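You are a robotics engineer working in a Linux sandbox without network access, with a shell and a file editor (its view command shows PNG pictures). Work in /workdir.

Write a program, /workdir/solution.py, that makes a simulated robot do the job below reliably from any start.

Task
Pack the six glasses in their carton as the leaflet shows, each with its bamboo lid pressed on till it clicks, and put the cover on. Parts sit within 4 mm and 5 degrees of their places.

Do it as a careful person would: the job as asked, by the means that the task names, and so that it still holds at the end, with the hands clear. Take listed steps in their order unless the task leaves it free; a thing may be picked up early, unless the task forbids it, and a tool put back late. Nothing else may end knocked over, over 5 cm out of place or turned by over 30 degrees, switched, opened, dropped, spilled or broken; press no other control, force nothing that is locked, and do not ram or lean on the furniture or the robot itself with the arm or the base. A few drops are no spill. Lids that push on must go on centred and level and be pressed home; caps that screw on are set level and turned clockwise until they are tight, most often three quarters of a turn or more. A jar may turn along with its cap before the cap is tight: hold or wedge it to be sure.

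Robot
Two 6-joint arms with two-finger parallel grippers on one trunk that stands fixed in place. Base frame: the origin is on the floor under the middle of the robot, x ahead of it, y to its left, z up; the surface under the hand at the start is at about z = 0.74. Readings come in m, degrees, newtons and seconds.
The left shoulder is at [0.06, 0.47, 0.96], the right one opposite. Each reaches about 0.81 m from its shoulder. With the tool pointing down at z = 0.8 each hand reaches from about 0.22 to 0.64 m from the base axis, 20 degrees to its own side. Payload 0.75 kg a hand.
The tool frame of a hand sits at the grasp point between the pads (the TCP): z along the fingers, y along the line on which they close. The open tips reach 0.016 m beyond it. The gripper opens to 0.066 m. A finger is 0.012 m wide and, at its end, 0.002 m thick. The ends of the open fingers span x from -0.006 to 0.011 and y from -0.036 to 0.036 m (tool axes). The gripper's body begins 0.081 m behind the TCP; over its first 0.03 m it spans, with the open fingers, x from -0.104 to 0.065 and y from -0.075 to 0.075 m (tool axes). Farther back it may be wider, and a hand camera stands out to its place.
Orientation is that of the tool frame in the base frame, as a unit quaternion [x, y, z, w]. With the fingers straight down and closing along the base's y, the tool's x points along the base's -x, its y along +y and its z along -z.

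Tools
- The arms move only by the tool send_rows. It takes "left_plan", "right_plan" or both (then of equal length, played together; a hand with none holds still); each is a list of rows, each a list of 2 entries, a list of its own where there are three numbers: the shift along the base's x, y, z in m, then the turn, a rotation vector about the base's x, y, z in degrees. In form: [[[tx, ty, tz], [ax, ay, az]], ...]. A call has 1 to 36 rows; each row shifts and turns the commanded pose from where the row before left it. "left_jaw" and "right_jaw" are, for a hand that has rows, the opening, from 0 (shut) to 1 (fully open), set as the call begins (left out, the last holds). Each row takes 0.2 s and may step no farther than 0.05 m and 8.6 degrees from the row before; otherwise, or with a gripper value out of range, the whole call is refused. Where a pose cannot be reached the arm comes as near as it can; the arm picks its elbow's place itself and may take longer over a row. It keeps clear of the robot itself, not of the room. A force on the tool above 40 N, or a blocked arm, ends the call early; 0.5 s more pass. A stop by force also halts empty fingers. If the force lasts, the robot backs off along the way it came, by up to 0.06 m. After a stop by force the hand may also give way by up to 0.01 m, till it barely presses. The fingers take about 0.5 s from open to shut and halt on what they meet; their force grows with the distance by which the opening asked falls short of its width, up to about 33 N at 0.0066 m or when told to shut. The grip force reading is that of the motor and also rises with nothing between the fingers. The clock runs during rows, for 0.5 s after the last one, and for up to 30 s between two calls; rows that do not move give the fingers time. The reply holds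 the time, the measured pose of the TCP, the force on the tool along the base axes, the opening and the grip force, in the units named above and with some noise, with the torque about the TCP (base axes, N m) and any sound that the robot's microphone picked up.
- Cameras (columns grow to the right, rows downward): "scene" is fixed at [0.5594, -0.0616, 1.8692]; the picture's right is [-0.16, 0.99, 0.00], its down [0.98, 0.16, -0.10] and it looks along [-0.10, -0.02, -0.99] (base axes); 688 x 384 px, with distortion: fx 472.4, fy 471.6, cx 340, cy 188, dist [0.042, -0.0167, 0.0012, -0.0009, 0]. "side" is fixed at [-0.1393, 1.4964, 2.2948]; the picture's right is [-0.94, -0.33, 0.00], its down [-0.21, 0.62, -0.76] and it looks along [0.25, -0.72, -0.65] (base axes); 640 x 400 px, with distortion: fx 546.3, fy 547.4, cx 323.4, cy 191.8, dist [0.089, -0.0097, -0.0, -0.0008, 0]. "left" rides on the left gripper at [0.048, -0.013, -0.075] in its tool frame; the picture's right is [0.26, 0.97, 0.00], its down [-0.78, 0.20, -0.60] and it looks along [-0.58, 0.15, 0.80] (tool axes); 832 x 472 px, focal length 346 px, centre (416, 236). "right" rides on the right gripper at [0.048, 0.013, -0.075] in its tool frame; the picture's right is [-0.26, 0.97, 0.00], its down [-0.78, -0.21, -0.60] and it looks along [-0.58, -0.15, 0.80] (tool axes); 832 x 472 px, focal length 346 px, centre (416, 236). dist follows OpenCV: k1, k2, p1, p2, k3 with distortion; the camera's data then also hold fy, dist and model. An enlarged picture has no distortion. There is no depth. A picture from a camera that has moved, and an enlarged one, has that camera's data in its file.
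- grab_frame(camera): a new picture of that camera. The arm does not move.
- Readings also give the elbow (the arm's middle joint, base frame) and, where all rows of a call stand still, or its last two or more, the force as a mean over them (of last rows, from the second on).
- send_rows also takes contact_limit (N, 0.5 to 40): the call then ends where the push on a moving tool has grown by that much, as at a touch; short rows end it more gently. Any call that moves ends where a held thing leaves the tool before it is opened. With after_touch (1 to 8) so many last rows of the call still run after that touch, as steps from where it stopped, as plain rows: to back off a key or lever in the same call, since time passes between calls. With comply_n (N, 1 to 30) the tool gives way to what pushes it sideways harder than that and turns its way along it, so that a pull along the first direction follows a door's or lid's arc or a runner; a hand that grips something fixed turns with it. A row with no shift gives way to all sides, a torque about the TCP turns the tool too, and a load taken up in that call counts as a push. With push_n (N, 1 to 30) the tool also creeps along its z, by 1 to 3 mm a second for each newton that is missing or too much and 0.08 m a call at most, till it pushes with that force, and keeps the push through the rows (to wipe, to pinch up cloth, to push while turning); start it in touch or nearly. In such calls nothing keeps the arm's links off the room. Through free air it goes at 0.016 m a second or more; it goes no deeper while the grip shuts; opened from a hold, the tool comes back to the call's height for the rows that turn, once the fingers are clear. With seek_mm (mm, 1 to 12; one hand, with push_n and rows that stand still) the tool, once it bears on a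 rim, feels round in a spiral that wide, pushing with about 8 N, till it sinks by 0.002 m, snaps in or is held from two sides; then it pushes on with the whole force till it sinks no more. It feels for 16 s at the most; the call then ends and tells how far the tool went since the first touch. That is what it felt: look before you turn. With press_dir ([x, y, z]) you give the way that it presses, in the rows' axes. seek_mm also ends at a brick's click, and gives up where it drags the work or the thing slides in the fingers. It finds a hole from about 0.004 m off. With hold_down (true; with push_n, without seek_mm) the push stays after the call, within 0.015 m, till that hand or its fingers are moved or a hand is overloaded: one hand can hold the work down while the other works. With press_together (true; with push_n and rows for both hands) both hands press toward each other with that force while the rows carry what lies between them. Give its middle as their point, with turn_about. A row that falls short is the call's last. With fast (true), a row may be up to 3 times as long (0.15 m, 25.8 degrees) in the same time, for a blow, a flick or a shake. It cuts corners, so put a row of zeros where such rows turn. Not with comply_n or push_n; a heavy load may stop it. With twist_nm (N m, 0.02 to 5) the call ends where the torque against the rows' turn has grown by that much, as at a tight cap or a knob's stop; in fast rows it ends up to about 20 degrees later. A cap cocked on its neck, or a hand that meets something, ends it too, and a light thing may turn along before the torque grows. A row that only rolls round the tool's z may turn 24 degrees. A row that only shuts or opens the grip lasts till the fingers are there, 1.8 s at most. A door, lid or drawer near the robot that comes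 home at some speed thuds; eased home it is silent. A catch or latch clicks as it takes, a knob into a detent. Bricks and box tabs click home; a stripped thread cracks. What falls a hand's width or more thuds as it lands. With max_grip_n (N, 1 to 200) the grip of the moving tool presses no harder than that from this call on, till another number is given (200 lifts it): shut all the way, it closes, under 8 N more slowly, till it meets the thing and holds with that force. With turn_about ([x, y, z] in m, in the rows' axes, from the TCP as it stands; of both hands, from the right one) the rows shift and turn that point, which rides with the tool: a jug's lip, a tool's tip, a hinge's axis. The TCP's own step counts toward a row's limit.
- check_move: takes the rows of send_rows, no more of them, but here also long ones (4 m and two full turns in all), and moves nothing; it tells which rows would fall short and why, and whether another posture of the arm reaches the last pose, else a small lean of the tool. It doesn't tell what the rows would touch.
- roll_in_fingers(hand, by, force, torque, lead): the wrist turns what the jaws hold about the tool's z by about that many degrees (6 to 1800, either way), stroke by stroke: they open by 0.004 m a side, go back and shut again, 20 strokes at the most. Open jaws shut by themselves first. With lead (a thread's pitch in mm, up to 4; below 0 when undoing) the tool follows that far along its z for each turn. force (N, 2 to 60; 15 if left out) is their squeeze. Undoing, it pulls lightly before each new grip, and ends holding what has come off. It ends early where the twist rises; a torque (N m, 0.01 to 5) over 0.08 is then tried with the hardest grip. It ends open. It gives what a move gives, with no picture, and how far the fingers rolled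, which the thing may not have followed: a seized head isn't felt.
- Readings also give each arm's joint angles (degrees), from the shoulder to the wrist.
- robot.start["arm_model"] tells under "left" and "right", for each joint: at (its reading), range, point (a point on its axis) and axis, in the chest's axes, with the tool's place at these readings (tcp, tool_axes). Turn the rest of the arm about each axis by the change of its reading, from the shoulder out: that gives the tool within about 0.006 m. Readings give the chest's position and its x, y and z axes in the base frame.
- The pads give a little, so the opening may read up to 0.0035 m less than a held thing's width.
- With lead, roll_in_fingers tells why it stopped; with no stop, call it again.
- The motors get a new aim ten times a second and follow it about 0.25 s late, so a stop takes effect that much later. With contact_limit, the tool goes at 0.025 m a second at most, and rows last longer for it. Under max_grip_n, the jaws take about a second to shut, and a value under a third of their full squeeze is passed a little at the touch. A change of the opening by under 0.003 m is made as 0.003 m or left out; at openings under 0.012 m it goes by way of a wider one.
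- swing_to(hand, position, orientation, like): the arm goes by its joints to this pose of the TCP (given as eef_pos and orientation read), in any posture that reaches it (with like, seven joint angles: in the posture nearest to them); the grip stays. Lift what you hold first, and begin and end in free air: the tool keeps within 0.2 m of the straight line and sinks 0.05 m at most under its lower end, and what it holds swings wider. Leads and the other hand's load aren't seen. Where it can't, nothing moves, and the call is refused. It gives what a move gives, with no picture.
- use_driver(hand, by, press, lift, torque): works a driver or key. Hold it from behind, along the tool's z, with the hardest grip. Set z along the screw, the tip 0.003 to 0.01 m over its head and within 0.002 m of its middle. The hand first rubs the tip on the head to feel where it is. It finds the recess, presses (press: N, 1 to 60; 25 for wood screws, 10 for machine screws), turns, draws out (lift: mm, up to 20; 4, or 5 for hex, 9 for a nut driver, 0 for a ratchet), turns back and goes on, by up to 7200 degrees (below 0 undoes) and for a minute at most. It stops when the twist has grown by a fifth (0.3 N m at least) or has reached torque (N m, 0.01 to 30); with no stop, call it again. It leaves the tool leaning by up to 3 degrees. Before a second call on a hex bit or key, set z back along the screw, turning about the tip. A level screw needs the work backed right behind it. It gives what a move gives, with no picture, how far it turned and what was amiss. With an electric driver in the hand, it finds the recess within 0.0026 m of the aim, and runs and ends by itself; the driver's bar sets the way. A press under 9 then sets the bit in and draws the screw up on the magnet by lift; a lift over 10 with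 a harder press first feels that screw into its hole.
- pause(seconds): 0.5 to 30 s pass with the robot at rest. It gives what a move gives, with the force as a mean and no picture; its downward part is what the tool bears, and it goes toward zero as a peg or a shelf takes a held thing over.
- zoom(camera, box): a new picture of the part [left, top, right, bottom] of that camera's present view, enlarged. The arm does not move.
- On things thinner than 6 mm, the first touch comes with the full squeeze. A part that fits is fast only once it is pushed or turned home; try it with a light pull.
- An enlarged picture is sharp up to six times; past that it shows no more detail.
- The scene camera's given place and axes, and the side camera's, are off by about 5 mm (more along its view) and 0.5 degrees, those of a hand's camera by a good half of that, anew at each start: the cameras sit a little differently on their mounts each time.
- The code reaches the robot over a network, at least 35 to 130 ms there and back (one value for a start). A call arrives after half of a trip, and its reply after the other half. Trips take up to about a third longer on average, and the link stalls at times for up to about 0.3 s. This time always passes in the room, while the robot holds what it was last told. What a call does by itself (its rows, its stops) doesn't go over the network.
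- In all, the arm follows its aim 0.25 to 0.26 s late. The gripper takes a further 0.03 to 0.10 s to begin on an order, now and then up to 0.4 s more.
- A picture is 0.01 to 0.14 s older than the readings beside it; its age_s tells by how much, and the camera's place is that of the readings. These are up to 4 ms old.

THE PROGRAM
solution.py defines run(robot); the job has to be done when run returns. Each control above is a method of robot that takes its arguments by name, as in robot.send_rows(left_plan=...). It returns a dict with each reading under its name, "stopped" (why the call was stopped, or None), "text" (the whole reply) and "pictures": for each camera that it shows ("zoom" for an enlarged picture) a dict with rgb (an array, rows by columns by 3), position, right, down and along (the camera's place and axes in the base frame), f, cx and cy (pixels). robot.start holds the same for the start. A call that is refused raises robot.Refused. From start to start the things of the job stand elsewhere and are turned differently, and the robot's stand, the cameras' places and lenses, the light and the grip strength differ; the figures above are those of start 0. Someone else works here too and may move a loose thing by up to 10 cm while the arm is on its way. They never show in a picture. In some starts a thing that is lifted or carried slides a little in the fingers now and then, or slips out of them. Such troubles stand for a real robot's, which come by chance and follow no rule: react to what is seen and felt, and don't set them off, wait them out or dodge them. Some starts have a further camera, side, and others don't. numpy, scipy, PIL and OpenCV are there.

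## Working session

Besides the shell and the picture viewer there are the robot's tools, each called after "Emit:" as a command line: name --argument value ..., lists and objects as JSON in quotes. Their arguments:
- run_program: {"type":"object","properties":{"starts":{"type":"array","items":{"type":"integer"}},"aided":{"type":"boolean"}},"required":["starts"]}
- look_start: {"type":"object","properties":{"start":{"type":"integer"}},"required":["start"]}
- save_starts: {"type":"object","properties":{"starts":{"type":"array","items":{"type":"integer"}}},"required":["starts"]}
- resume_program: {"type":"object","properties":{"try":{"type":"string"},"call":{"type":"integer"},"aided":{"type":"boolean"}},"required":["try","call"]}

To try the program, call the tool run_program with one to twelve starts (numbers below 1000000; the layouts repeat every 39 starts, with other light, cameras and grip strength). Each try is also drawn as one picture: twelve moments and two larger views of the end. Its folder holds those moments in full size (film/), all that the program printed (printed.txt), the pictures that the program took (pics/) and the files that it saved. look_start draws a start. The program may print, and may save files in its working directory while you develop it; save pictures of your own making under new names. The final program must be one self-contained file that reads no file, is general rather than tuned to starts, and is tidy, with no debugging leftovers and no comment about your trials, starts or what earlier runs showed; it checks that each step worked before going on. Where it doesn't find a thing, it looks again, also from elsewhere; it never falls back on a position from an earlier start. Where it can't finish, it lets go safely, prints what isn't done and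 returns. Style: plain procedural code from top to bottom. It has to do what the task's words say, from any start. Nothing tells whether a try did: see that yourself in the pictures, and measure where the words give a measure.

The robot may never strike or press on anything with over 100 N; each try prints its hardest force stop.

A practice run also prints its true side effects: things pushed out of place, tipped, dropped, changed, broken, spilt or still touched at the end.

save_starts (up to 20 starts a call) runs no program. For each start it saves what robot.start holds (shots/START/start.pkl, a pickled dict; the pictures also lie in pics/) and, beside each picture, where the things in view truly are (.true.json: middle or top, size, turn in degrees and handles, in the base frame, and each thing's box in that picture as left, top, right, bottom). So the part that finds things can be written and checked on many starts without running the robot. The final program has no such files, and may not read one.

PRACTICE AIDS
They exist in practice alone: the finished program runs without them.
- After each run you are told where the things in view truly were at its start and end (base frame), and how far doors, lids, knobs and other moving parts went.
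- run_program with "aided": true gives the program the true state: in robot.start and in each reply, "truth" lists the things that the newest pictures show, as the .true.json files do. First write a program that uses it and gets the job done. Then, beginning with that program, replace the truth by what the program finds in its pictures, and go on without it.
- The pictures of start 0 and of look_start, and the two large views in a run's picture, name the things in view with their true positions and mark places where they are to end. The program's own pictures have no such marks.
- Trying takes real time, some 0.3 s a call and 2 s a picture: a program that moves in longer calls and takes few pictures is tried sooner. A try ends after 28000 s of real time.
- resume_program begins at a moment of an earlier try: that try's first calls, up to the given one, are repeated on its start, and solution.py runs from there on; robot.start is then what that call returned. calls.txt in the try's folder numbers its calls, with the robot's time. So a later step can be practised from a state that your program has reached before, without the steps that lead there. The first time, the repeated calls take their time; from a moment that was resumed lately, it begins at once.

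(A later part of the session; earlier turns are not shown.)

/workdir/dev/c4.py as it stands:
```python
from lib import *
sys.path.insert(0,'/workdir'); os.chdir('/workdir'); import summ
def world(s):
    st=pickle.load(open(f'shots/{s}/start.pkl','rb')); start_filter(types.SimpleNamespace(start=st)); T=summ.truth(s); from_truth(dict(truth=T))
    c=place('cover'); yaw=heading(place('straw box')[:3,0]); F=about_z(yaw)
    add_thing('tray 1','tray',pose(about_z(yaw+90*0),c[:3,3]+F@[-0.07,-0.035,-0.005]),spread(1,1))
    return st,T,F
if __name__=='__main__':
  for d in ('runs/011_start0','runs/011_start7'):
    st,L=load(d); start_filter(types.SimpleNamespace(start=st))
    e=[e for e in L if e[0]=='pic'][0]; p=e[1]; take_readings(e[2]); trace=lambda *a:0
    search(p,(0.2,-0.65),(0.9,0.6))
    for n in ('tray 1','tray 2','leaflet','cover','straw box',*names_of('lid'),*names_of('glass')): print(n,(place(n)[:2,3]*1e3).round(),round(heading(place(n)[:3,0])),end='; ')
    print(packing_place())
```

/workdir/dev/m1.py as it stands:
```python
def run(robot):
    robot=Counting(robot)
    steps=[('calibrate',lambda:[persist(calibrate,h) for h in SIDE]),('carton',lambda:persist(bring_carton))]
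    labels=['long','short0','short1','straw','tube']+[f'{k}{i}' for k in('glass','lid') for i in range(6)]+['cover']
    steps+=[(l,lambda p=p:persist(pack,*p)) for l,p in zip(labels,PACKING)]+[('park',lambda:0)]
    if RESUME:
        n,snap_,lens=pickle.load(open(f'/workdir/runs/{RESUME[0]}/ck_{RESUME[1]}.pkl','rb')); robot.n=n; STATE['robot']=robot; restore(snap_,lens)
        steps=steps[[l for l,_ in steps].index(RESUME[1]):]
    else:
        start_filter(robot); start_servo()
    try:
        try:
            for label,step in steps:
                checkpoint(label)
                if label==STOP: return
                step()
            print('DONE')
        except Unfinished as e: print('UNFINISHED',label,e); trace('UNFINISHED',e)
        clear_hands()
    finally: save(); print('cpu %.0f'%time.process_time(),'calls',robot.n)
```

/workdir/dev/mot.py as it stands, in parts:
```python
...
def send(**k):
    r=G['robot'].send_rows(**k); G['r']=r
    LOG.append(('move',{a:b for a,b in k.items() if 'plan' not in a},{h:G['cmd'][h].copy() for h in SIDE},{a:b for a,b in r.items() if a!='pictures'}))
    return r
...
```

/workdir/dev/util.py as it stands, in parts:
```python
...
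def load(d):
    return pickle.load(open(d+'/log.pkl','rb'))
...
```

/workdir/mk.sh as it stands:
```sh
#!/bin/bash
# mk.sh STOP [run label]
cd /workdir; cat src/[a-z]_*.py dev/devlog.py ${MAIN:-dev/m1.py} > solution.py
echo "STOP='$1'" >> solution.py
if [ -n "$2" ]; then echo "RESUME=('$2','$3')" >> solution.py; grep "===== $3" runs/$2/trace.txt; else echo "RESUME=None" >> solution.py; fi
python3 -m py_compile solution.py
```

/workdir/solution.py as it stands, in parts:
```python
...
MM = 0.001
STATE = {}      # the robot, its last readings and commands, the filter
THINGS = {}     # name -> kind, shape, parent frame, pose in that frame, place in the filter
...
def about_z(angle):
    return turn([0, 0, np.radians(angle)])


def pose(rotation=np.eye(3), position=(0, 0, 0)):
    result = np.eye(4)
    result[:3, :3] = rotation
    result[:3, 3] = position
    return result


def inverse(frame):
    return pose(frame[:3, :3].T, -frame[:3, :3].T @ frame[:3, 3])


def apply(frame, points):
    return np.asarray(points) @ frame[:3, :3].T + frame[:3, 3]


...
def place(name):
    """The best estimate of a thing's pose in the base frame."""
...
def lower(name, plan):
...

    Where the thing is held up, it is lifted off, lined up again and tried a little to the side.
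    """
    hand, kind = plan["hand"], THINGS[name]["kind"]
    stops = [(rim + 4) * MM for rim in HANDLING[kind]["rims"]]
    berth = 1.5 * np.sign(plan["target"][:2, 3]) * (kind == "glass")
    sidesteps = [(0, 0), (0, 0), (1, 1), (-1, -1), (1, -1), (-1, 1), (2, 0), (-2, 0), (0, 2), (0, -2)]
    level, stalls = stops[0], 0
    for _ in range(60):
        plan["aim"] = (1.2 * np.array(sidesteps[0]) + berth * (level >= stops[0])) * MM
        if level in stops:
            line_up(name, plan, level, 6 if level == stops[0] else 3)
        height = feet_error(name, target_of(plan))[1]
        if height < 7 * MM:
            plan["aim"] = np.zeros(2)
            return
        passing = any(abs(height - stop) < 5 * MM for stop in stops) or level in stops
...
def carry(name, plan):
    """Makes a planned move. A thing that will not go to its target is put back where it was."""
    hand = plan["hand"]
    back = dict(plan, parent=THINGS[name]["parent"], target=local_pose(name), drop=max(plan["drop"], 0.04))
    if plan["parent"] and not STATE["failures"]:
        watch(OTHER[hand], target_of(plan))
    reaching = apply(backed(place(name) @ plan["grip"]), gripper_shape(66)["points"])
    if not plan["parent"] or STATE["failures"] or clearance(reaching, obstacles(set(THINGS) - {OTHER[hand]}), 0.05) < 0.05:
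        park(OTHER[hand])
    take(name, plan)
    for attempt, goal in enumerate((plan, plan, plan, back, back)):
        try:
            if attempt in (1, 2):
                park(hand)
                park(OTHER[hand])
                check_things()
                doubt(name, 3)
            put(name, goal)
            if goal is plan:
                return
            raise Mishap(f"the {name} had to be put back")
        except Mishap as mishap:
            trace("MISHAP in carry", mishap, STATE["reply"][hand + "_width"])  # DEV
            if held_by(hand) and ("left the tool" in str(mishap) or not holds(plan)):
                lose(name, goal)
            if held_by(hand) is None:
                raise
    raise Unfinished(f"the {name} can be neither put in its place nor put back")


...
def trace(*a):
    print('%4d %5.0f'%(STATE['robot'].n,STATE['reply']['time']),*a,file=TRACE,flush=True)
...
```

```bash
cd /workdir; ls runs/021_start39 | grep -v ck_; for s in 39 42 43 47 49 51 54 61; do echo "== $s"; grep -E "SOUND|press|push .* |placed lid|===== lid|===== cover" runs/021_start$s/trace.txt | sed -n '/===== lid0/,/===== cover/p' | awk '{ $2=""; print }' | cut -c1-60 | sed 's/send_rows//; s/\[[^]]*\] \[/[/' | tr '\n' '|' | sed 's/=====/\n/g' | cut -c1-330; done
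```

```text
calls.txt
film
film.png
log.pkl
pics
printed.txt
solution.py
trace.txt
== 39
829  
 lid0|861  push 0 [0.56 2.19] -0.9|869  placed lid 6 off 0.8 height 2.0 lean 0.9|873  SOUND  snap|873  press 13 [-0.4, 2.3, 13.2]|874  
 lid1|901  push 0 [0.97 2.01] -0.9|909  placed lid 4 off 0.5 height 0.8 lean 0.7|913  press 13 [-1.9, 2.6, 15.5]|914  SOUND  snap|914  press 21 [0.1, 0.0, 26.2]|915  
 lid2|943  push 0 [0.08 2.72] -0.3|951  placed lid 5 off 0.6 height 1.2 lean 0.8|955  SOUND  snap|955  press 13 [-0.4, 0.8, 13.2]|956  
 lid3|983  push 0 [1.15 1.19] -0.1|991  placed lid 1 off 0.6 height 1.6 lean 0.9|995  SOUND  snap|995  press 13 [2.4, -2.8, 16.3]|996  
 lid4|1026  push 0 [0.85 1.37] -2.4|1034  placed lid 2 off 0.5 height 1.2 lean 0.7|1038  SOUND  snap|1038  press 13 [0.6, -4.2, 14.3]|1039  
 lid5|1063  push 0 [0.45 1.66] -1.4|1071  placed lid 3 off 0.4 height 1.6 lean 0.8|1075  SOUND  snap|1075  press 13 [0.7, -0.4, 13.4]|1076  
 cover|
== 42
619  
 lid0|646  push 0 [0.5 2.67] 0.9|654  placed lid 4 off 0.2 height 1.1 lean 0.7|658  SOUND  snap|658  press 13 [2.7, -4.1, 14.0]|659  
 lid1|688  push 0 [1.2 1.88] -1.8|696  placed lid 3 off 2.2 height 0.8 lean 0.9|700  press 13 [1.5, -2.4, 15.2]|701  SOUND  snap|701  press 21 [-0.6, 0.8, 23.0]|702  
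 lid2|732  push 0 [1.15 2.02] -0.7|740  placed lid 2 off 0.6 height 1.5 lean 0.9|744  SOUND  snap|744  press 13 [-1.4, 1.5, 11.1]|745  
 lid3|771  push 0 [0.33 4.24] 0.0|779  placed lid 6 off 0.3 height 1.5 lean 1.0|783  press 13 [-3.7, 3.3, 13.3]|784  SOUND  snap|784  press 21 [2.1, -2.5, 24.5]|785  
 lid4|811  push 0 [1.79 2.82] -2.1|819  placed lid 5 off 0.3 height 2.1 lean 0.7|823  press 13 [-1.4, 3.3, 12.6]|824  SOUND  snap|824  press 21 [-1.2, 0.7, 21.9]|825  
 lid5|850  push 0 [0.6 0.83] -0.1|858  placed lid 1 off 0.5 height 1.0 lean 0.8|862  SOUND  snap|862  press 13 [0.4, -0.4, 10.8]|863  
 cover|
== 43
694  
 lid0|725  push 0 [0.63 0.78] 0.7|733  placed lid 3 off 0.9 height 1.4 lean 1.1|737  SOUND  snap|737  press 13 [2.6, -2.5, 14.3]|738  
 lid1|765  push 0 [0.4 0.45] 0.0|773  placed lid 4 off 0.6 height 1.3 lean 0.8|777  press 13 [2.3, -3.9, 16.7]|778  SOUND  snap|778  press 21 [1.2, 0.1, 23.6]|779  
 lid2|832  push 0 [1.57 1.15] 4.0|840  placed lid 6 off 0.7 height 1.4 lean 1.1|844  press 13 [1.5, -1.0, 15.3]|845  SOUND  snap|845  press 21 [0.8, -0.3, 23.8]|846  
 lid3|874  push 0 [1.53 1.17] 2.6|882  placed lid 2 off 1.0 height 1.1 lean 1.2|886  SOUND  snap|886  press 13 [-0.5, 1.1, 16.1]|887  
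 lid4|914  push 0 [0.45 2.53] -1.7|922  placed lid 1 off 0.2 height 1.9 lean 0.7|926  press 13 [-1.3, 2.7, 10.9]|927  SOUND  snap|927  press 21 [-0.5, -0.5, 21.5]|928  
 lid5|956  push 0 [0.73 1.78] -0.7|964  placed lid 5 off 0.8 height 1.4 lean 0.9|968  SOUND  snap|968  press 13 [-1.1, 0.5, 16.3]|969  
 cover|
== 47
609  
 lid0|634  push 0 [0.3 0.9] 0.2|642  placed lid 5 off 0.5 height 1.4 lean 1.0|646  SOUND  snap|646  press 13 [1.9, -1.7, 14.2]|647  
 lid1|674  push 0 [0.66 2.53] -1.5|682  placed lid 2 off 1.8 height 0.9 lean 0.7|686  SOUND  snap|686  press 13 [-0.6, -1.5, 12.4]|687  
 lid2|715  push 0 [1.26 1.96] -0.6|723  placed lid 4 off 0.7 height 1.7 lean 1.0|727  SOUND  snap|727  press 13 [-1.7, 2.2, 11.5]|728  
 lid3|753  push 0 [1.75 1.4 ] -0.5|761  placed lid 6 off 4.9 height 1.2 lean 1.0|765  SOUND  snap|765  press 13 [-0.4, 0.2, 14.2]|766  
 lid4|792  push 0 [0.43 3.25] -1.4|800  placed lid 3 off 1.0 height 1.6 lean 0.8|804  press 13 [2.3, -2.9, 14.5]|805  SOUND  snap|805  press 21 [-2.3, 3.4, 19.7]|806  
 lid5|831  push 0 [0.3 1.04] -0.8|839  placed lid 1 off 0.6 height 1.3 lean 0.9|843  press 13 [1.4, -2.0, 15.2]|844  SOUND  snap|844  press 21 [-0.6, 0.6, 22.4]|845  
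 cover|
== 49
617  
 lid0|646  push 0 [0.5 1.6] -0.4|654  placed lid 1 off 0.7 height 2.0 lean 1.2|658  SOUND  snap|658  press 13 [-2.0, 2.7, 13.9]|659  
 lid1|690  push 0 [ 1.86 -0.17] 4.2|700  placed lid 3 off 8.2 height 13.7 lean 19.7|729  push 0 [0.7 1.95] -1.2|737  placed lid 3 off 2.4 height 1.8 lean 0.8|741  press 13 [0.2, 0.0, 14.2]|742  SOUND  snap|742  press 21 [0.0, -1.2, 20.9]|743  
 lid2|775  push 0 [0.17 1.08] 0.3|783  placed lid 6 off 0.2 height 1.6 lean 1.3|787  SOUND  snap|787  press 13 [1.3, -2.6, 16.3]|788  
 lid3|820  push 0 [0.66 3.36] -1.6|828  placed lid 2 off 0.6 height 2.0 lean 1.4|832  SOUND  snap|832  press 13 [-2.7, 3.1, 15.7]|833  
 lid4|872  push 0 [0.78 2.14] -1.3|880  placed lid 4 off 0.2 height 1.1 lean 1.0|884  SOUND  snap|884  press 13 [-1.1, 3.6, 13.9]|885  
 lid5|913  push 0 [0.44 1.19] -1.7|921  placed lid 5 off 0.7 height 1.9 lean 1.0|925  SOUND  snap|925  press 13 [1.2, -1.8, 16.4]|926  
 cover|
== 51
625  
 lid0|650  push 0 [0.77 1.64] -1.2|658  placed lid 3 off 0.6 height 1.8 lean 1.4|662  SOUND  snap|662  press 13 [0.1, 1.3, 14.7]|663  
 lid1|691  push 0 [0.7 1.79] -0.5|699  placed lid 1 off 0.7 height 1.2 lean 1.0|703  SOUND  snap|703  press 13 [-0.7, 1.6, 14.1]|704  
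 lid2|729  push 0 [0.85 1.14] -1.6|737  placed lid 2 off 0.8 height 2.1 lean 1.4|741  SOUND  snap|741  press 13 [0.1, -0.8, 16.6]|742  
 lid3|773  push 0 [1.32 3.97] -0.7|781  placed lid 4 off 0.3 height 1.6 lean 1.4|785  SOUND  snap|785  press 13 [-1.3, 2.2, 12.2]|786  
 lid4|810  push 0 [1.09 0.65] -1.5|818  placed lid 6 off 0.2 height 1.6 lean 1.0|822  SOUND  snap|822  press 13 [0.4, -1.8, 14.6]|823  
 lid5|848  push 0 [0.12 1.28] -0.9|856  placed lid 5 off 0.7 height 1.8 lean 1.2|860  press 13 [-0.6, 0.5, 14.8]|861  SOUND  snap|861  press 21 [-1.3, 3.5, 20.7]|862  
 cover|
== 54
692  
 lid0|723  push 0 [1.06 0.69] -1.0|731  placed lid 4 off 0.6 height 1.4 lean 1.4|735  SOUND  snap|735  press 13 [-3.4, 4.3, 14.3]|736  
 lid1|764  push 0 [2.95 2.21] 3.0|772  placed lid 3 off 1.0 height 2.0 lean 0.8|776  SOUND  snap|776  press 13 [3.4, -5.3, 16.3]|777  
 lid2|804  push 0 [0.15 1.44] 0.0|812  placed lid 1 off 1.0 height 1.5 lean 1.3|816  press 13 [1.2, -2.1, 13.9]|817  SOUND  snap|817  press 21 [-3.2, 2.3, 20.8]|818  
 lid3|846  push 0 [0.63 1.08] 3.0|854  placed lid 5 off 0.9 height 1.5 lean 1.3|858  SOUND  snap|858  press 13 [3.0, -2.8, 14.0]|859  
 lid4|882  push 0 [ 0.82 -0.16] 0.8|890  placed lid 6 off 0.9 height 1.3 lean 1.1|894  SOUND  snap|894  press 13 [2.2, -3.0, 16.3]|895  
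 lid5|920  push 0 [0.8 0.96] -1.1|928  placed lid 2 off 1.0 height 1.8 lean 0.9|932  press 13 [-1.7, 2.2, 11.1]|933  SOUND  snap|933  press 21 [-1.5, -0.4, 20.8]|934  
 cover|
== 61
639  
 lid0|671  push 0 [0.51 0.43] 1.9|679  placed lid 6 off 0.5 height 1.0 lean 1.0|683  SOUND  snap|683  press 13 [-3.7, 4.6, 13.5]|684  
 lid1|711  push 0 [1.05 2.19] 0.7|719  placed lid 1 off 0.6 height 1.1 lean 0.7|723  SOUND  snap|723  press 13 [1.2, -1.6, 15.6]|724  
 lid2|750  push 0 [0.44 2.3 ] -0.3|758  placed lid 3 off 0.7 height 1.7 lean 1.1|762  SOUND  snap|762  press 13 [-2.1, 2.7, 15.4]|763  
 lid3|794  push 0 [0.8 5.3] -1.1|797  push 1.5 [1.04 0.71] 0.3|805  placed lid 5 off 2.3 height 1.2 lean 1.1|809  SOUND  snap|809  press 13 [0.3, -1.6, 12.0]|810  
 lid4|836  push 0 [1.32 1.3 ] -1.0|844  placed lid 4 off 0.6 height 0.9 lean 0.8|848  SOUND  snap|848  press 13 [-1.7, 4.4, 13.9]|849  
 lid5|876  push 0 [0.78 1.94] -0.8|884  placed lid 2 off 0.4 height 1.1 lean 1.0|888  press 13 [0.6, 2.5, 14.4]|889  SOUND  snap|889  press 21 [0.2, -0.6, 22.2]|890  
 cover|
```

```bash
cd /workdir; sed -n '/===== glass2/,/===== glass3/p' runs/021_start64/trace.txt | grep -v " look " | cut -c1-170 | head -70; for s in 39 42 43 47 49 51 54 61 64 40 44 45; do echo "== $s"; grep -E "stall|=====" runs/021_start$s/trace.txt | grep -B1 stall | grep -v '^--' | awk '{$1="";$2="";print}' | tr '\n' '|'; echo; done
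```

```text
 416   580 ===== glass2
 420   580 check can:97 gl1:100 gl2:100 gl3:100 gl5:98 li1:100 li2:100 li3:100 li4:100 li5:100 li6:100 cor:98 
 420   580 plan glass 3 left tilt 10 score 1.04 yaw -30 to -46
 427   593  at grip [-1.4 -0.8  1.3]
 428   595  width 55.0 17.3
 433   603   off 3.2 height 100.0 lean 0.5 Fz -1.0 slip [ 0.77  0.21 -1.74] [-0.2  0.4 -0. ]
 437   607   off 0.3 height 80.9 lean 0.1 Fz -1.8 slip [ 0.97  0.15 -1.5 ] [-0.18  0.55  0.01]
 440   609   off 0.4 height 74.2 lean 0.0 Fz -2.8 slip [ 1.07  0.13 -1.59] [-0.17  0.69  0.01]
 444   612   off 2.1 height 75.0 lean 0.9 Fz 0.0 slip [ 0.83  0.12 -1.42] [-0.01  0.08  0.01]
 448   616    shifted glass 3 4 0.81 > 0.76 [212. 312. 234. 311.]
 448   616   off 3.3 height 74.8 lean 1.2 Fz 6.5 slip [ 0.67  0.09 -1.61] [ 0.99  1.58 -0.08]
 448   616   stall 2 75.1 to 66.1 reached 74.8 6.5
 451   618   off 3.3 height 79.2 lean 1.2 Fz -0.9 slip [ 0.71  0.08 -1.53] [ 0.95  1.42 -0.17]
 455   621   off 0.3 height 78.6 lean 0.3 Fz -0.1 slip [ 0.82  0.08 -1.54] [ 0.8   1.68 -0.2 ]
 458   623   off 1.2 height 72.4 lean 0.4 Fz -1.4 slip [ 1.05  0.06 -1.86] [ 0.64  1.89 -0.28]
 464   630   off 1.5 height 62.9 lean 0.4 Fz -1.9 slip [ 0.97  0.08 -1.85] [ 0.68  1.99 -0.29]
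 469   636   off 0.9 height 38.1 lean 0.4 Fz -1.7 slip [ 0.85  0.09 -2.02] [ 1.    1.61 -0.32]
 472   638   off 2.3 height 34.8 lean 0.6 Fz -0.6 slip [ 0.82  0.1  -2.07] [ 1.05  1.59 -0.38]
 472   638   stall 1 38.1 to 29.1 reached 34.8 -0.6
 475   640   off 3.1 height 34.9 lean 0.6 Fz 2.4 slip [ 0.88  0.11 -2.1 ] [ 1.13  1.97 -0.44]
 475   640   stall 2 34.8 to 25.8 reached 34.9 2.4
 478   642   off 2.6 height 39.7 lean 0.6 Fz -0.2 slip [ 0.86  0.13 -2.1 ] [ 1.19  2.1  -0.51]
 481   644   off 0.5 height 39.3 lean 0.4 Fz -1.5 slip [ 0.75  0.15 -2.04] [ 1.19  1.94 -0.56]
 484   646   off 1.4 height 37.9 lean 0.5 Fz -1.5 slip [ 0.75  0.16 -2.03] [ 1.16  1.89 -0.63]
 484   646   stall 1 39.3 to 30.3 reached 37.9 -1.5
 487   648   off 2.2 height 34.7 lean 0.2 Fz 2.7 slip [ 0.86  0.17 -2.1 ] [ 1.23  2.51 -0.7 ]
 487   648   stall 2 37.9 to 28.9 reached 34.7 2.7
 490   651   off 2.1 height 39.3 lean 0.2 Fz -0.4 slip [ 0.81  0.17 -2.15] [ 1.26  2.62 -0.79]
 496   657   off 3.6 height 34.6 lean 0.7 Fz 5.3 slip [ 0.72  0.18 -2.27] [ 1.56  2.79 -0.88]
 496   657   stall 2 38.6 to 29.6 reached 34.6 5.3
 499   659   off 3.8 height 41.1 lean 0.7 Fz -1.9 slip [ 0.7   0.19 -2.16] [ 1.75  3.48 -0.99]
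 504   664   off 1.8 height 38.4 lean 0.8 Fz -0.7 slip [ 0.53  0.21 -2.21] [ 1.79  2.6  -0.97]
 507   666   off 3.3 height 34.8 lean 1.0 Fz 1.2 slip [ 0.5   0.22 -2.23] [ 1.72  2.09 -1.01]
 507   666   stall 1 38.4 to 29.4 reached 34.8 1.2
 510   668   off 4.2 height 34.8 lean 0.8 Fz 5.2 slip [ 0.58  0.23 -2.23] [ 1.62  2.11 -1.1 ]
 510   668   stall 3 34.8 to 25.8 reached 34.8 5.2
 513   670   off 3.2 height 39.8 lean 0.5 Fz -1.4 slip [ 0.69  0.23 -2.24] [ 1.62  2.29 -1.18]
 516   672   off 0.5 height 39.5 lean 0.1 Fz -3.3 slip [ 0.66  0.22 -2.25] [ 1.56  2.12 -1.27]
 519   674   off 0.8 height 35.0 lean 0.4 Fz 1.0 slip [ 0.65  0.23 -2.23] [ 1.57  2.53 -1.36]
 519   674   stall 1 39.5 to 30.5 reached 35.0 1.0
 522   677    shifted glass 3 4 0.82 > 0.67 [171. 276. 205. 271.]
 522   677   off 1.3 height 35.6 lean 1.4 Fz 7.7 slip [ 0.52  0.3  -2.28] [ 1.89  4.85 -1.44]
 522   677   stall 3 35.0 to 26.0 reached 35.6 7.7
 525   679   off 1.4 height 40.4 lean 1.7 Fz -2.2 slip [ 0.49  0.32 -2.19] [ 1.95  4.99 -1.45]
 530   684   off 2.0 height 39.4 lean 1.0 Fz -2.1 slip [ 0.45  0.28 -2.2 ] [ 1.91  4.09 -1.28]
 533   686   off 2.3 height 34.7 lean 0.8 Fz 3.1 slip [ 0.41  0.29 -2.24] [ 1.85  3.61 -1.3 ]
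 536   688   off 3.6 height 34.8 lean 0.4 Fz 6.9 slip [ 0.61  0.28 -2.27] [ 1.77  4.15 -1.33]
 536   688   stall 2 34.7 to 25.7 reached 34.8 6.9
 539   690   off 3.7 height 39.4 lean 0.0 Fz -0.8 slip [ 0.62  0.25 -2.34] [ 1.75  4.51 -1.44]
 545   697   off 2.4 height 34.9 lean 0.3 Fz 2.6 slip [ 0.62  0.25 -2.24] [ 1.79  4.88 -1.58]
 545   697   stall 1 39.0 to 30.0 reached 34.9 2.6
 548   699    shifted glass 3 4 0.83 > 0.72 [177. 271. 212. 276.]
 548   699   off 2.8 height 35.5 lean 1.3 Fz 6.5 slip [ 0.52  0.26 -2.35] [ 2.06  7.01 -1.76]
 548   699   stall 3 34.9 to 25.9 reached 35.5 6.5
 551   702   off 3.0 height 39.9 lean 1.6 Fz -2.9 slip [ 0.49  0.23 -2.45] [ 2.03  7.31 -1.87]
 554   704   off 0.6 height 38.3 lean 0.1 Fz -2.6 slip [ 0.42  0.23 -2.32] [ 2.02  7.25 -1.92]
 557   706    shifted glass 3 4 0.88 > 0.82 [203. 274. 221. 271.]
 557   706   off 0.8 height 35.7 lean 1.3 Fz 2.9 slip [ 0.42  0.23 -2.26] [ 2.12  8.86 -2.04]
 557   706   stall 1 38.3 to 29.3 reached 35.7 2.9
 560   708   off 2.4 height 34.7 lean 0.2 Fz 5.5 slip [ 0.71  0.17 -2.  ] [ 2.15  9.52 -1.87]
 560   708   stall 3 35.7 to 26.7 reached 34.7 5.5
 563   710   off 1.5 height 42.1 lean 0.9 Fz -1.1 slip [ 0.16  0.23 -2.48] [ 2.36 10.37 -1.7 ]
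 569   717    shifted carton 4 0.97 > 0.33 [ 89. 280. 257. 307.]
 569   717   off 5.1 height 34.7 lean 0.4 Fz 2.9 slip [ 0.08  0.24 -2.69] [ 2.4  10.2  -1.39]
 569   717   stall 1 38.9 to 29.9 reached 34.7 2.9
 572   720   off 6.2 height 34.9 lean 0.6 Fz 6.3 slip [ 0.11  0.2  -2.95] [ 2.4  10.84 -1.33]
 572   720   stall 3 34.7 to 25.7 reached 34.9 6.3
 572   720 MISHAP in carry the glass 3 does not go in 0.055
 579   734 check can:89 gl1:100 gl2:100 gl5:97 li1:100 li2:98 li3:100 li4:100 li5:100 li6:100 cor:98 
 585   750    shifted glass 3 4 0.74 > 0.56 [131. 309. 207. 302.]
== 39
  ===== glass2|  stall 1 81.0 to 73.0 reached 79.3 -2.4|  stall 1 38.5 to 29.5 reached 34.2 2.1|  stall 3 34.2 to 25.2 reached 34.4 4.4|  stall 2 36.3 to 27.3 reached 34.2 5.6|  stall 2 34.8 to 25.8 reached 34.0 6.3|  stall 2 35.1 to 26.1 reached 34.4 5.4|  stall 1 38.7 to 29.7 reached 34.5 2.8|  stall 3 34.5 to 25.5 reached 34.4 6.4|  stall 2 36.2 to 27.2 reached 34.3 5.0|  stall 1 39.6 to 30.6 reached 35.7 -0.2|  stall 3 35.7 to 26.7 reached 34.4 3.3|  stall 2 37.3 to 28.3 reached 34.4 5.2|  stall 1 39.2 to 30.2 reached 34.7 3.0|  stall 3 34.7 to 25.7 reached 34.4 5.2|
== 42

== 43
  ===== glass5|  stall 2 34.6 to 25.6 reached 35.6 5.6|  stall 2 34.7 to 25.7 reached 35.2 6.3|  stall 2 34.7 to 25.7 reached 35.6 5.1|
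== 47
  ===== glass0|  stall 1 63.8 to 49.8 reached 57.6 -1.2|
== 49

== 51

== 54
  ===== glass0|  stall 2 76.2 to 73.0 reached 79.3 4.1|  ===== glass3|  stall 1 80.8 to 73.0 reached 77.5 -2.9|
== 61
  ===== glass2|  stall 1 77.4 to 73.0 reached 77.4 -2.2|  ===== glass5|  stall 1 80.1 to 73.0 reached 78.6 -2.0|
== 64
  ===== glass2|  stall 2 75.1 to 66.1 reached 74.8 6.5|  stall 1 38.1 to 29.1 reached 34.8 -0.6|  stall 2 34.8 to 25.8 reached 34.9 2.4|  stall 1 39.3 to 30.3 reached 37.9 -1.5|  stall 2 37.9 to 28.9 reached 34.7 2.7|  stall 2 38.6 to 29.6 reached 34.6 5.3|  stall 1 38.4 to 29.4 reached 34.8 1.2|  stall 3 34.8 to 25.8 reached 34.8 5.2|  stall 1 39.5 to 30.5 reached 35.0 1.0|  stall 3 35.0 to 26.0 reached 35.6 7.7|  stall 2 34.7 to 25.7 reached 34.8 6.9|  stall 1 39.0 to 30.0 reached 34.9 2.6|  stall 3 34.9 to 25.9 reached 35.5 6.5|  stall 1 38.3 to 29.3 reached 35.7 2.9|  stall 3 35.7 to 26.7 reached 34.7 5.5|  stall 1 38.9 to 29.9 reached 34.7 2.9|  stall 3 34.7 to 25.7 reached 34.9 6.3|
== 40

== 44

== 45
```

```bash
cd /workdir; python3 -c "
import json,glob
f=sorted(glob.glob('shots/0/pics/*scene*.true.json'))[0]
d=json.load(open(f)); 
print(type(d)); 
L=d if isinstance(d,list) else d.get('things',d)
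for t in L[:3]: print(t)
"; cat dev/c5.py; cat dev/sumr.py
```

```text
<class 'dict'>
{'name': 'six-cell carton', 'centre': [0.476, -0.124, 0.779], 'size': [0.201, 0.165, 0.078], 'yaw': -177.0, 'tilt': 0, 'foot_top_z': [0.74, 0.818], 'box': [281, 152, 364, 247]}
{'name': 'small can glass', 'centre': [0.461, 0.271, 0.801], 'size': [0.056, 0.056, 0.112], 'yaw': 90.0, 'tilt': 0, 'foot_top_z': [0.745, 0.857], 'box': [478, 208, 518, 235]}
{'name': 'small can glass', 'centre': [0.462, 0.176, 0.801], 'size': [0.056, 0.056, 0.112], 'yaw': 130.0, 'tilt': 0, 'foot_top_z': [0.745, 0.857], 'box': [438, 202, 474, 229]}
from c4 import *
import c4
def setup(s):
    st,T,F=world(s)
    L=np.array([t['centre'][:2] for t in T if 'lid' in t['name']]); G=np.array([t['centre'][:2] for t in T if 'glass' in t['name']])
    ontray=[t for t in T if t['foot_top_z'][0]>0.744]
    Gt=np.array([t['centre'][:2] for t in ontray if 'glass' in t['name']])@F[:2,:2]
    c=np.array([Gt[:,0].min()-0.043,(Gt[:,1].min()+Gt[:,1].max())/2])
    add_thing('tray 2','tray',pose(F,F@[*c,0.74]),spread(1,1))
    n=len(L)
    for y in (-0.095,0,0.095):
        if n<6: n+=1; add_thing(f'lid {n}','lid',pose(F,F@[c[0]-0.126,c[1]+y,0.745]),spread(1,1))
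    add_thing('leaflet','leaflet',pose(F@about_z(-90),F@[c[0]+0.29,c[1]-0.36,0.74]),spread(1,1))
    return missing()
if __name__=='__main__':
    import lib
    G=lib.__dict__
    OUT=[]
    G['press_home']=lambda *a:True
    def carry(name,plan,berth=0):
        T=(place(plan['parent']) if plan['parent'] else np.eye(4))@plan['target']
        add_thing(name,THINGS[name]['kind'],plan['target'],spread(1,1),plan['parent']); return True
    G['carry']=carry; G['check_things']=lambda:0
    G['trace']=lambda *a: OUT.append(a[1][:2]+a[2][0].upper()+str(a[4])+'/'+a[5][6:9] if a[0]=='plan' else str(a))
    for s in map(int,sys.argv[1:]):
        OUT.clear(); t=time.time(); m=setup(s); start_servo()
        try:
            persist(bring_carton); OUT.append('|')
            for p in PACKING: persist(pack,*p)
        except Unfinished as e: OUT.append('FAIL '+str(e))
        print(s,m or '',packing_place()[:2,3].round(2),'%.0fs'%(time.time()-t),*OUT,flush=True)
import sys,glob,re
for d in sorted(glob.glob(f'/workdir/runs/{sys.argv[1]}_start*'),key=lambda d:int(d.split('start')[1])):
    step='';out=[]
    for l in open(d+'/trace.txt'):
        if '=====' in l: step=l.split()[-1]
        elif re.search('MISHAP|STOPPED|UNFIN|stall [2-9]',l) or ('SOUND' in l and 'snap' not in l): out.append(f'{step}@{l.split()[0]}:'+re.sub(r'\s+',' ',l[11:].strip()).replace('MISHAP ','')[:70])
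        elif 'MISSING' in l: out.append(f'{step}@{l.split()[0]}:lost '+' '.join(x for x in l.split()[3:-1] if x.split(':')[1]!='-' and int(x.split(':')[1])<=40))
    print(d.split('/')[-1],open(d+'/printed.txt').read().strip().replace('\n',' ')[-70:]); [print('     ',o) for o in out[:int(sys.argv[2]) if len(sys.argv)>2 else 12]]
```

```bash
cd /workdir; cp -r src src_old4; cat > dev/m2.py <<'E'
exec(open('/workdir/dev/m1.py').read())
_inspect=inspect; _call=call; TR={}
def call(control,**a):
    r=_call(control,**a)
    if r.get('truth') and control in('zoom','grab_frame'):
        for t in r['truth']: TR.setdefault(t['name'],[]).append((STATE['robot'].n,t))
    return r
def inspect(name,plan):
    n0=STATE['robot'].n; r=_inspect(name,plan)
    if plan['parent'] and THINGS[name]['kind']=='glass':
        C=place('carton'); est=apply(place(name),(0,0,0.056))
        new=lambda k:[t for n,t in TR.get(k,[]) if n>n0]
        c=new('six-cell carton'); g=sorted(new('small can glass'),key=lambda t:np.linalg.norm(t['centre']-est))
        if c and g:
            T=pose(about_z(c[0]['yaw']),[*c[0]['centre'][:2],0.74]); rel=lambda t:(apply(inverse(T),t['centre'])/MM).round(1)
            D={tuple(rel(t)[:2])+(t['yaw']-c[0]['yaw'],t['tilt']) for k in('long divider','short divider') for t in new(k)}
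            trace('     TRUE glass',rel(g[0]),'tilt',g[0]['tilt'],'est',(apply(inverse(C),est)/MM).round(1),'foot',(apply(inverse(C),place(name)[:3,3])/MM).round(1),'aim',plan['aim']/MM,'C',c[0]['centre'],c[0]['yaw'],'D',*[np.array(d) for d in sorted(D)])
    return r
E
MAIN=dev/m2.py ./mk.sh glass3 021_start64 glass2; sed -i 's/for _ in range(60):/for _ in range(16):/; s/enumerate((plan, plan, plan, back, back))/enumerate((plan,))/' solution.py
```

```text
 416   580 ===== glass2
```

Emit:
resume_program --try "021_start64" --call 416 --aided true

```text
start 64: the program ran to its end; ended at 635 s after 51 calls; force stops 0; side effects: none; picture: runs/022_start64/film.png
truly, at the start (base frame, m): six-cell carton middle [0.443, -0.126, 0.779], turned -97.0 degrees; small can glass middle [0.471, 0.284, 0.801], turned 88.0 degrees; small can glass middle [0.472, 0.167, 0.801], turned -93.0 degrees; small can glass middle [0.594, -0.026, 0.796], turned -3.0 degrees; small can glass middle [0.557, 0.281, 0.801], turned -152.0 degrees; small can glass middle [0.553, 0.186, 0.801], turned -112.0 degrees; small can glass middle [0.7, 0.123, 0.796], turned 13.0 degrees; long divider middle [0.385, -0.385, 0.785], turned -90.0 degrees; short divider middle [0.347, -0.385, 0.785], turned -90.0 degrees; short divider middle [0.309, -0.385, 0.785], turned -90.0 degrees; straw box middle [0.51, -0.532, 0.795], turned 0.0 degrees; brush tube middle [0.35, -0.525, 0.801], turned 90.0 degrees; carton cover middle [0.51, -0.38, 0.796], turned -90.0 degrees; small bamboo lid middle [0.385, 0.287, 0.753], turned 88.0 degrees; small bamboo lid middle [0.381, 0.192, 0.753], turned 143.0 degrees; small bamboo lid middle [0.45, 0.084, 0.753], turned 151.0 degrees
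truly, at the end (base frame, m): six-cell carton middle [0.35, -0.069, 0.779], turned 179.0 degrees; small can glass middle [0.415, -0.089, 0.8], turned 118.0 degrees; small can glass middle [0.352, -0.088, 0.8], turned -164.0 degrees; small can glass middle [0.594, -0.026, 0.796], turned -3.0 degrees; small can glass middle [0.557, 0.281, 0.801], turned -152.0 degrees; small can glass middle [0.352, -0.024, 0.8], turned -127.0 degrees; small can glass middle [0.7, 0.123, 0.796], turned 13.0 degrees; long divider middle [0.351, -0.055, 0.784], turned -1.0 degrees; short divider middle [0.319, -0.055, 0.784], turned 89.0 degrees; short divider middle [0.382, -0.055, 0.784], turned 89.0 degrees; straw box middle [0.364, -0.131, 0.794], turned 179.0 degrees; brush tube middle [0.27, -0.13, 0.8], turned -78.0 degrees; carton cover middle [0.51, -0.38, 0.796], turned -90.0 degrees; small bamboo lid middle [0.385, 0.287, 0.753], turned 88.0 degrees; small bamboo lid middle [0.381, 0.192, 0.753], turned 143.0 degrees; small bamboo lid middle [0.45, 0.084, 0.753], turned 151.0 degrees
cpu 3 calls 467
```

```bash
cd /workdir; grep -v " look " runs/022_start64/trace.txt | cut -c1-250
```

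```text
 416   580 ===== glass2
 420   580 check can:96 gl1:100 gl2:100 gl3:100 gl5:97 li1:100 li2:100 li3:100 li4:100 li5:100 li6:99 cor:98 
 420   580 plan glass 3 left tilt 10 score 1.04 yaw -30 to -46
 428   594  at grip [-0.9 -0.   0.7]
 429   596  width 55.0 17.4
 434   604   off 2.3 height 99.0 lean 0.7 Fz -2.5 slip [ 1.09  0.17 -0.5 ] [-0.02  0.82 -0.  ]
 434   604      TRUE glass [  0.8 -46.  159. ] tilt 0 est [  1.3 -45.7 158.6] foot [  1.9 -46.  102.6] aim [0. 0.] C [0.35, -0.069, 0.779] 179.0 D [-31.8 -14.6 -90.    0. ] [  -0.8  -14.  -180.     0. ] [ 31.2 -13.5 -90.    0. ]
 437   606   off 0.7 height 76.3 lean 0.1 Fz -1.6 slip [ 1.03  0.12 -0.42] [ 0.18  0.62 -0.  ]
 437   606      TRUE glass [ -0.2 -47.  136. ] tilt 1 est [ -0.2 -47.3 136.2] foot [ -0.2 -47.1  80.2] aim [ 0.  -1.5] C [0.35, -0.069, 0.779] 179.0 D [-31.8 -14.6 -90.    0. ] [  -0.8  -14.  -180.     0. ] [ 31.2 -13.5 -90.    0. ]
 440   608   off 0.6 height 74.8 lean 0.0 Fz -0.6 slip [ 1.2   0.09 -0.51] [0.03 0.89 0.  ]
 440   608      TRUE glass [  0.8 -46.  135. ] tilt 1 est [  0.5 -46.6 134.8] foot [  0.5 -46.6  78.8] aim [ 0.  -1.5] C [0.35, -0.069, 0.779] 179.0 D [-31.8 -14.6 -90.    0. ] [  -0.8  -14.  -180.     0. ] [ 31.2 -13.5 -90.    0. ]
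 446   615   off 1.9 height 59.5 lean 0.5 Fz -0.6 slip [ 1.23  0.11 -0.63] [ 0.11  0.99 -0.  ]
 446   615      TRUE glass [ -0.2 -45.  119. ] tilt 0 est [  0.1 -46.5 119.2] foot [  0.3 -46.8  63.2] aim [0. 0.] C [0.35, -0.069, 0.779] 179.0 D [-31.8 -14.6 -90.    0. ] [  -0.8  -14.  -180.     0. ] [ 31.2 -13.5 -90.    0. ]
 450   618   off 1.0 height 39.5 lean 0.4 Fz -1.9 slip [ 1.16  0.11 -0.84] [ 0.3   0.77 -0.  ]
 450   618      TRUE glass [ -0.2 -45.   99. ] tilt 1 est [  0.3 -44.6  99.3] foot [  0.4 -44.2  43.3] aim [0. 0.] C [0.35, -0.069, 0.779] 179.0 D [-31.8 -14.6 -90.    0. ] [  -0.8  -14.  -180.     0. ] [ 31.2 -13.5 -90.    0. ]
 453   620   off 0.2 height 40.0 lean 0.1 Fz -1.6 slip [ 1.15  0.1  -0.86] [ 0.34  0.64 -0.01]
 453   620      TRUE glass [ -0.2 -45.  100. ] tilt 1 est [ -0.1 -44.9  99.9] foot [ -0.2 -44.9  43.9] aim [0. 0.] C [0.35, -0.069, 0.779] 179.0 D [-31.8 -14.6 -90.    0. ] [  -0.8  -14.  -180.     0. ] [ 31.2 -13.5 -90.    0. ]
 456   622   off 0.5 height 29.4 lean 0.1 Fz -0.9 slip [ 1.14  0.09 -0.95] [ 0.31  0.64 -0.01]
 456   622      TRUE glass [ -1.2 -45.   89. ] tilt 0 est [ -0.1 -44.6  89.4] foot [ -0.2 -44.6  33.4] aim [0. 0.] C [0.35, -0.069, 0.779] 179.0 D [-31.8 -14.6 -90.    0. ] [  -0.8  -14.  -180.     0. ] [ 31.2 -13.5 -90.    0. ]
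 459   629   push 1.5 [0.75 0.47] 0.6
 461   629   off 0.4 height 0.5 lean 0.1 Fz 0.6 slip [ 1.17  0.08 -1.03] [ 0.34  0.83 -0.01]
 461   629      TRUE glass [ -1.2 -45.   60. ] tilt 0 est [ -0.4 -45.   60.4] foot [ -0.2 -45.    4.4] aim [0. 0.] C [0.35, -0.069, 0.779] 179.0 D [-31.8 -14.6 -90.    0. ] [  -0.8  -14.  -180.     0. ] [ 31.2 -13.5 -90.    0. ]
 467   635 placed glass 3 off 0.5 height 0.4 lean 0.2
 467   635 ===== glass3
```

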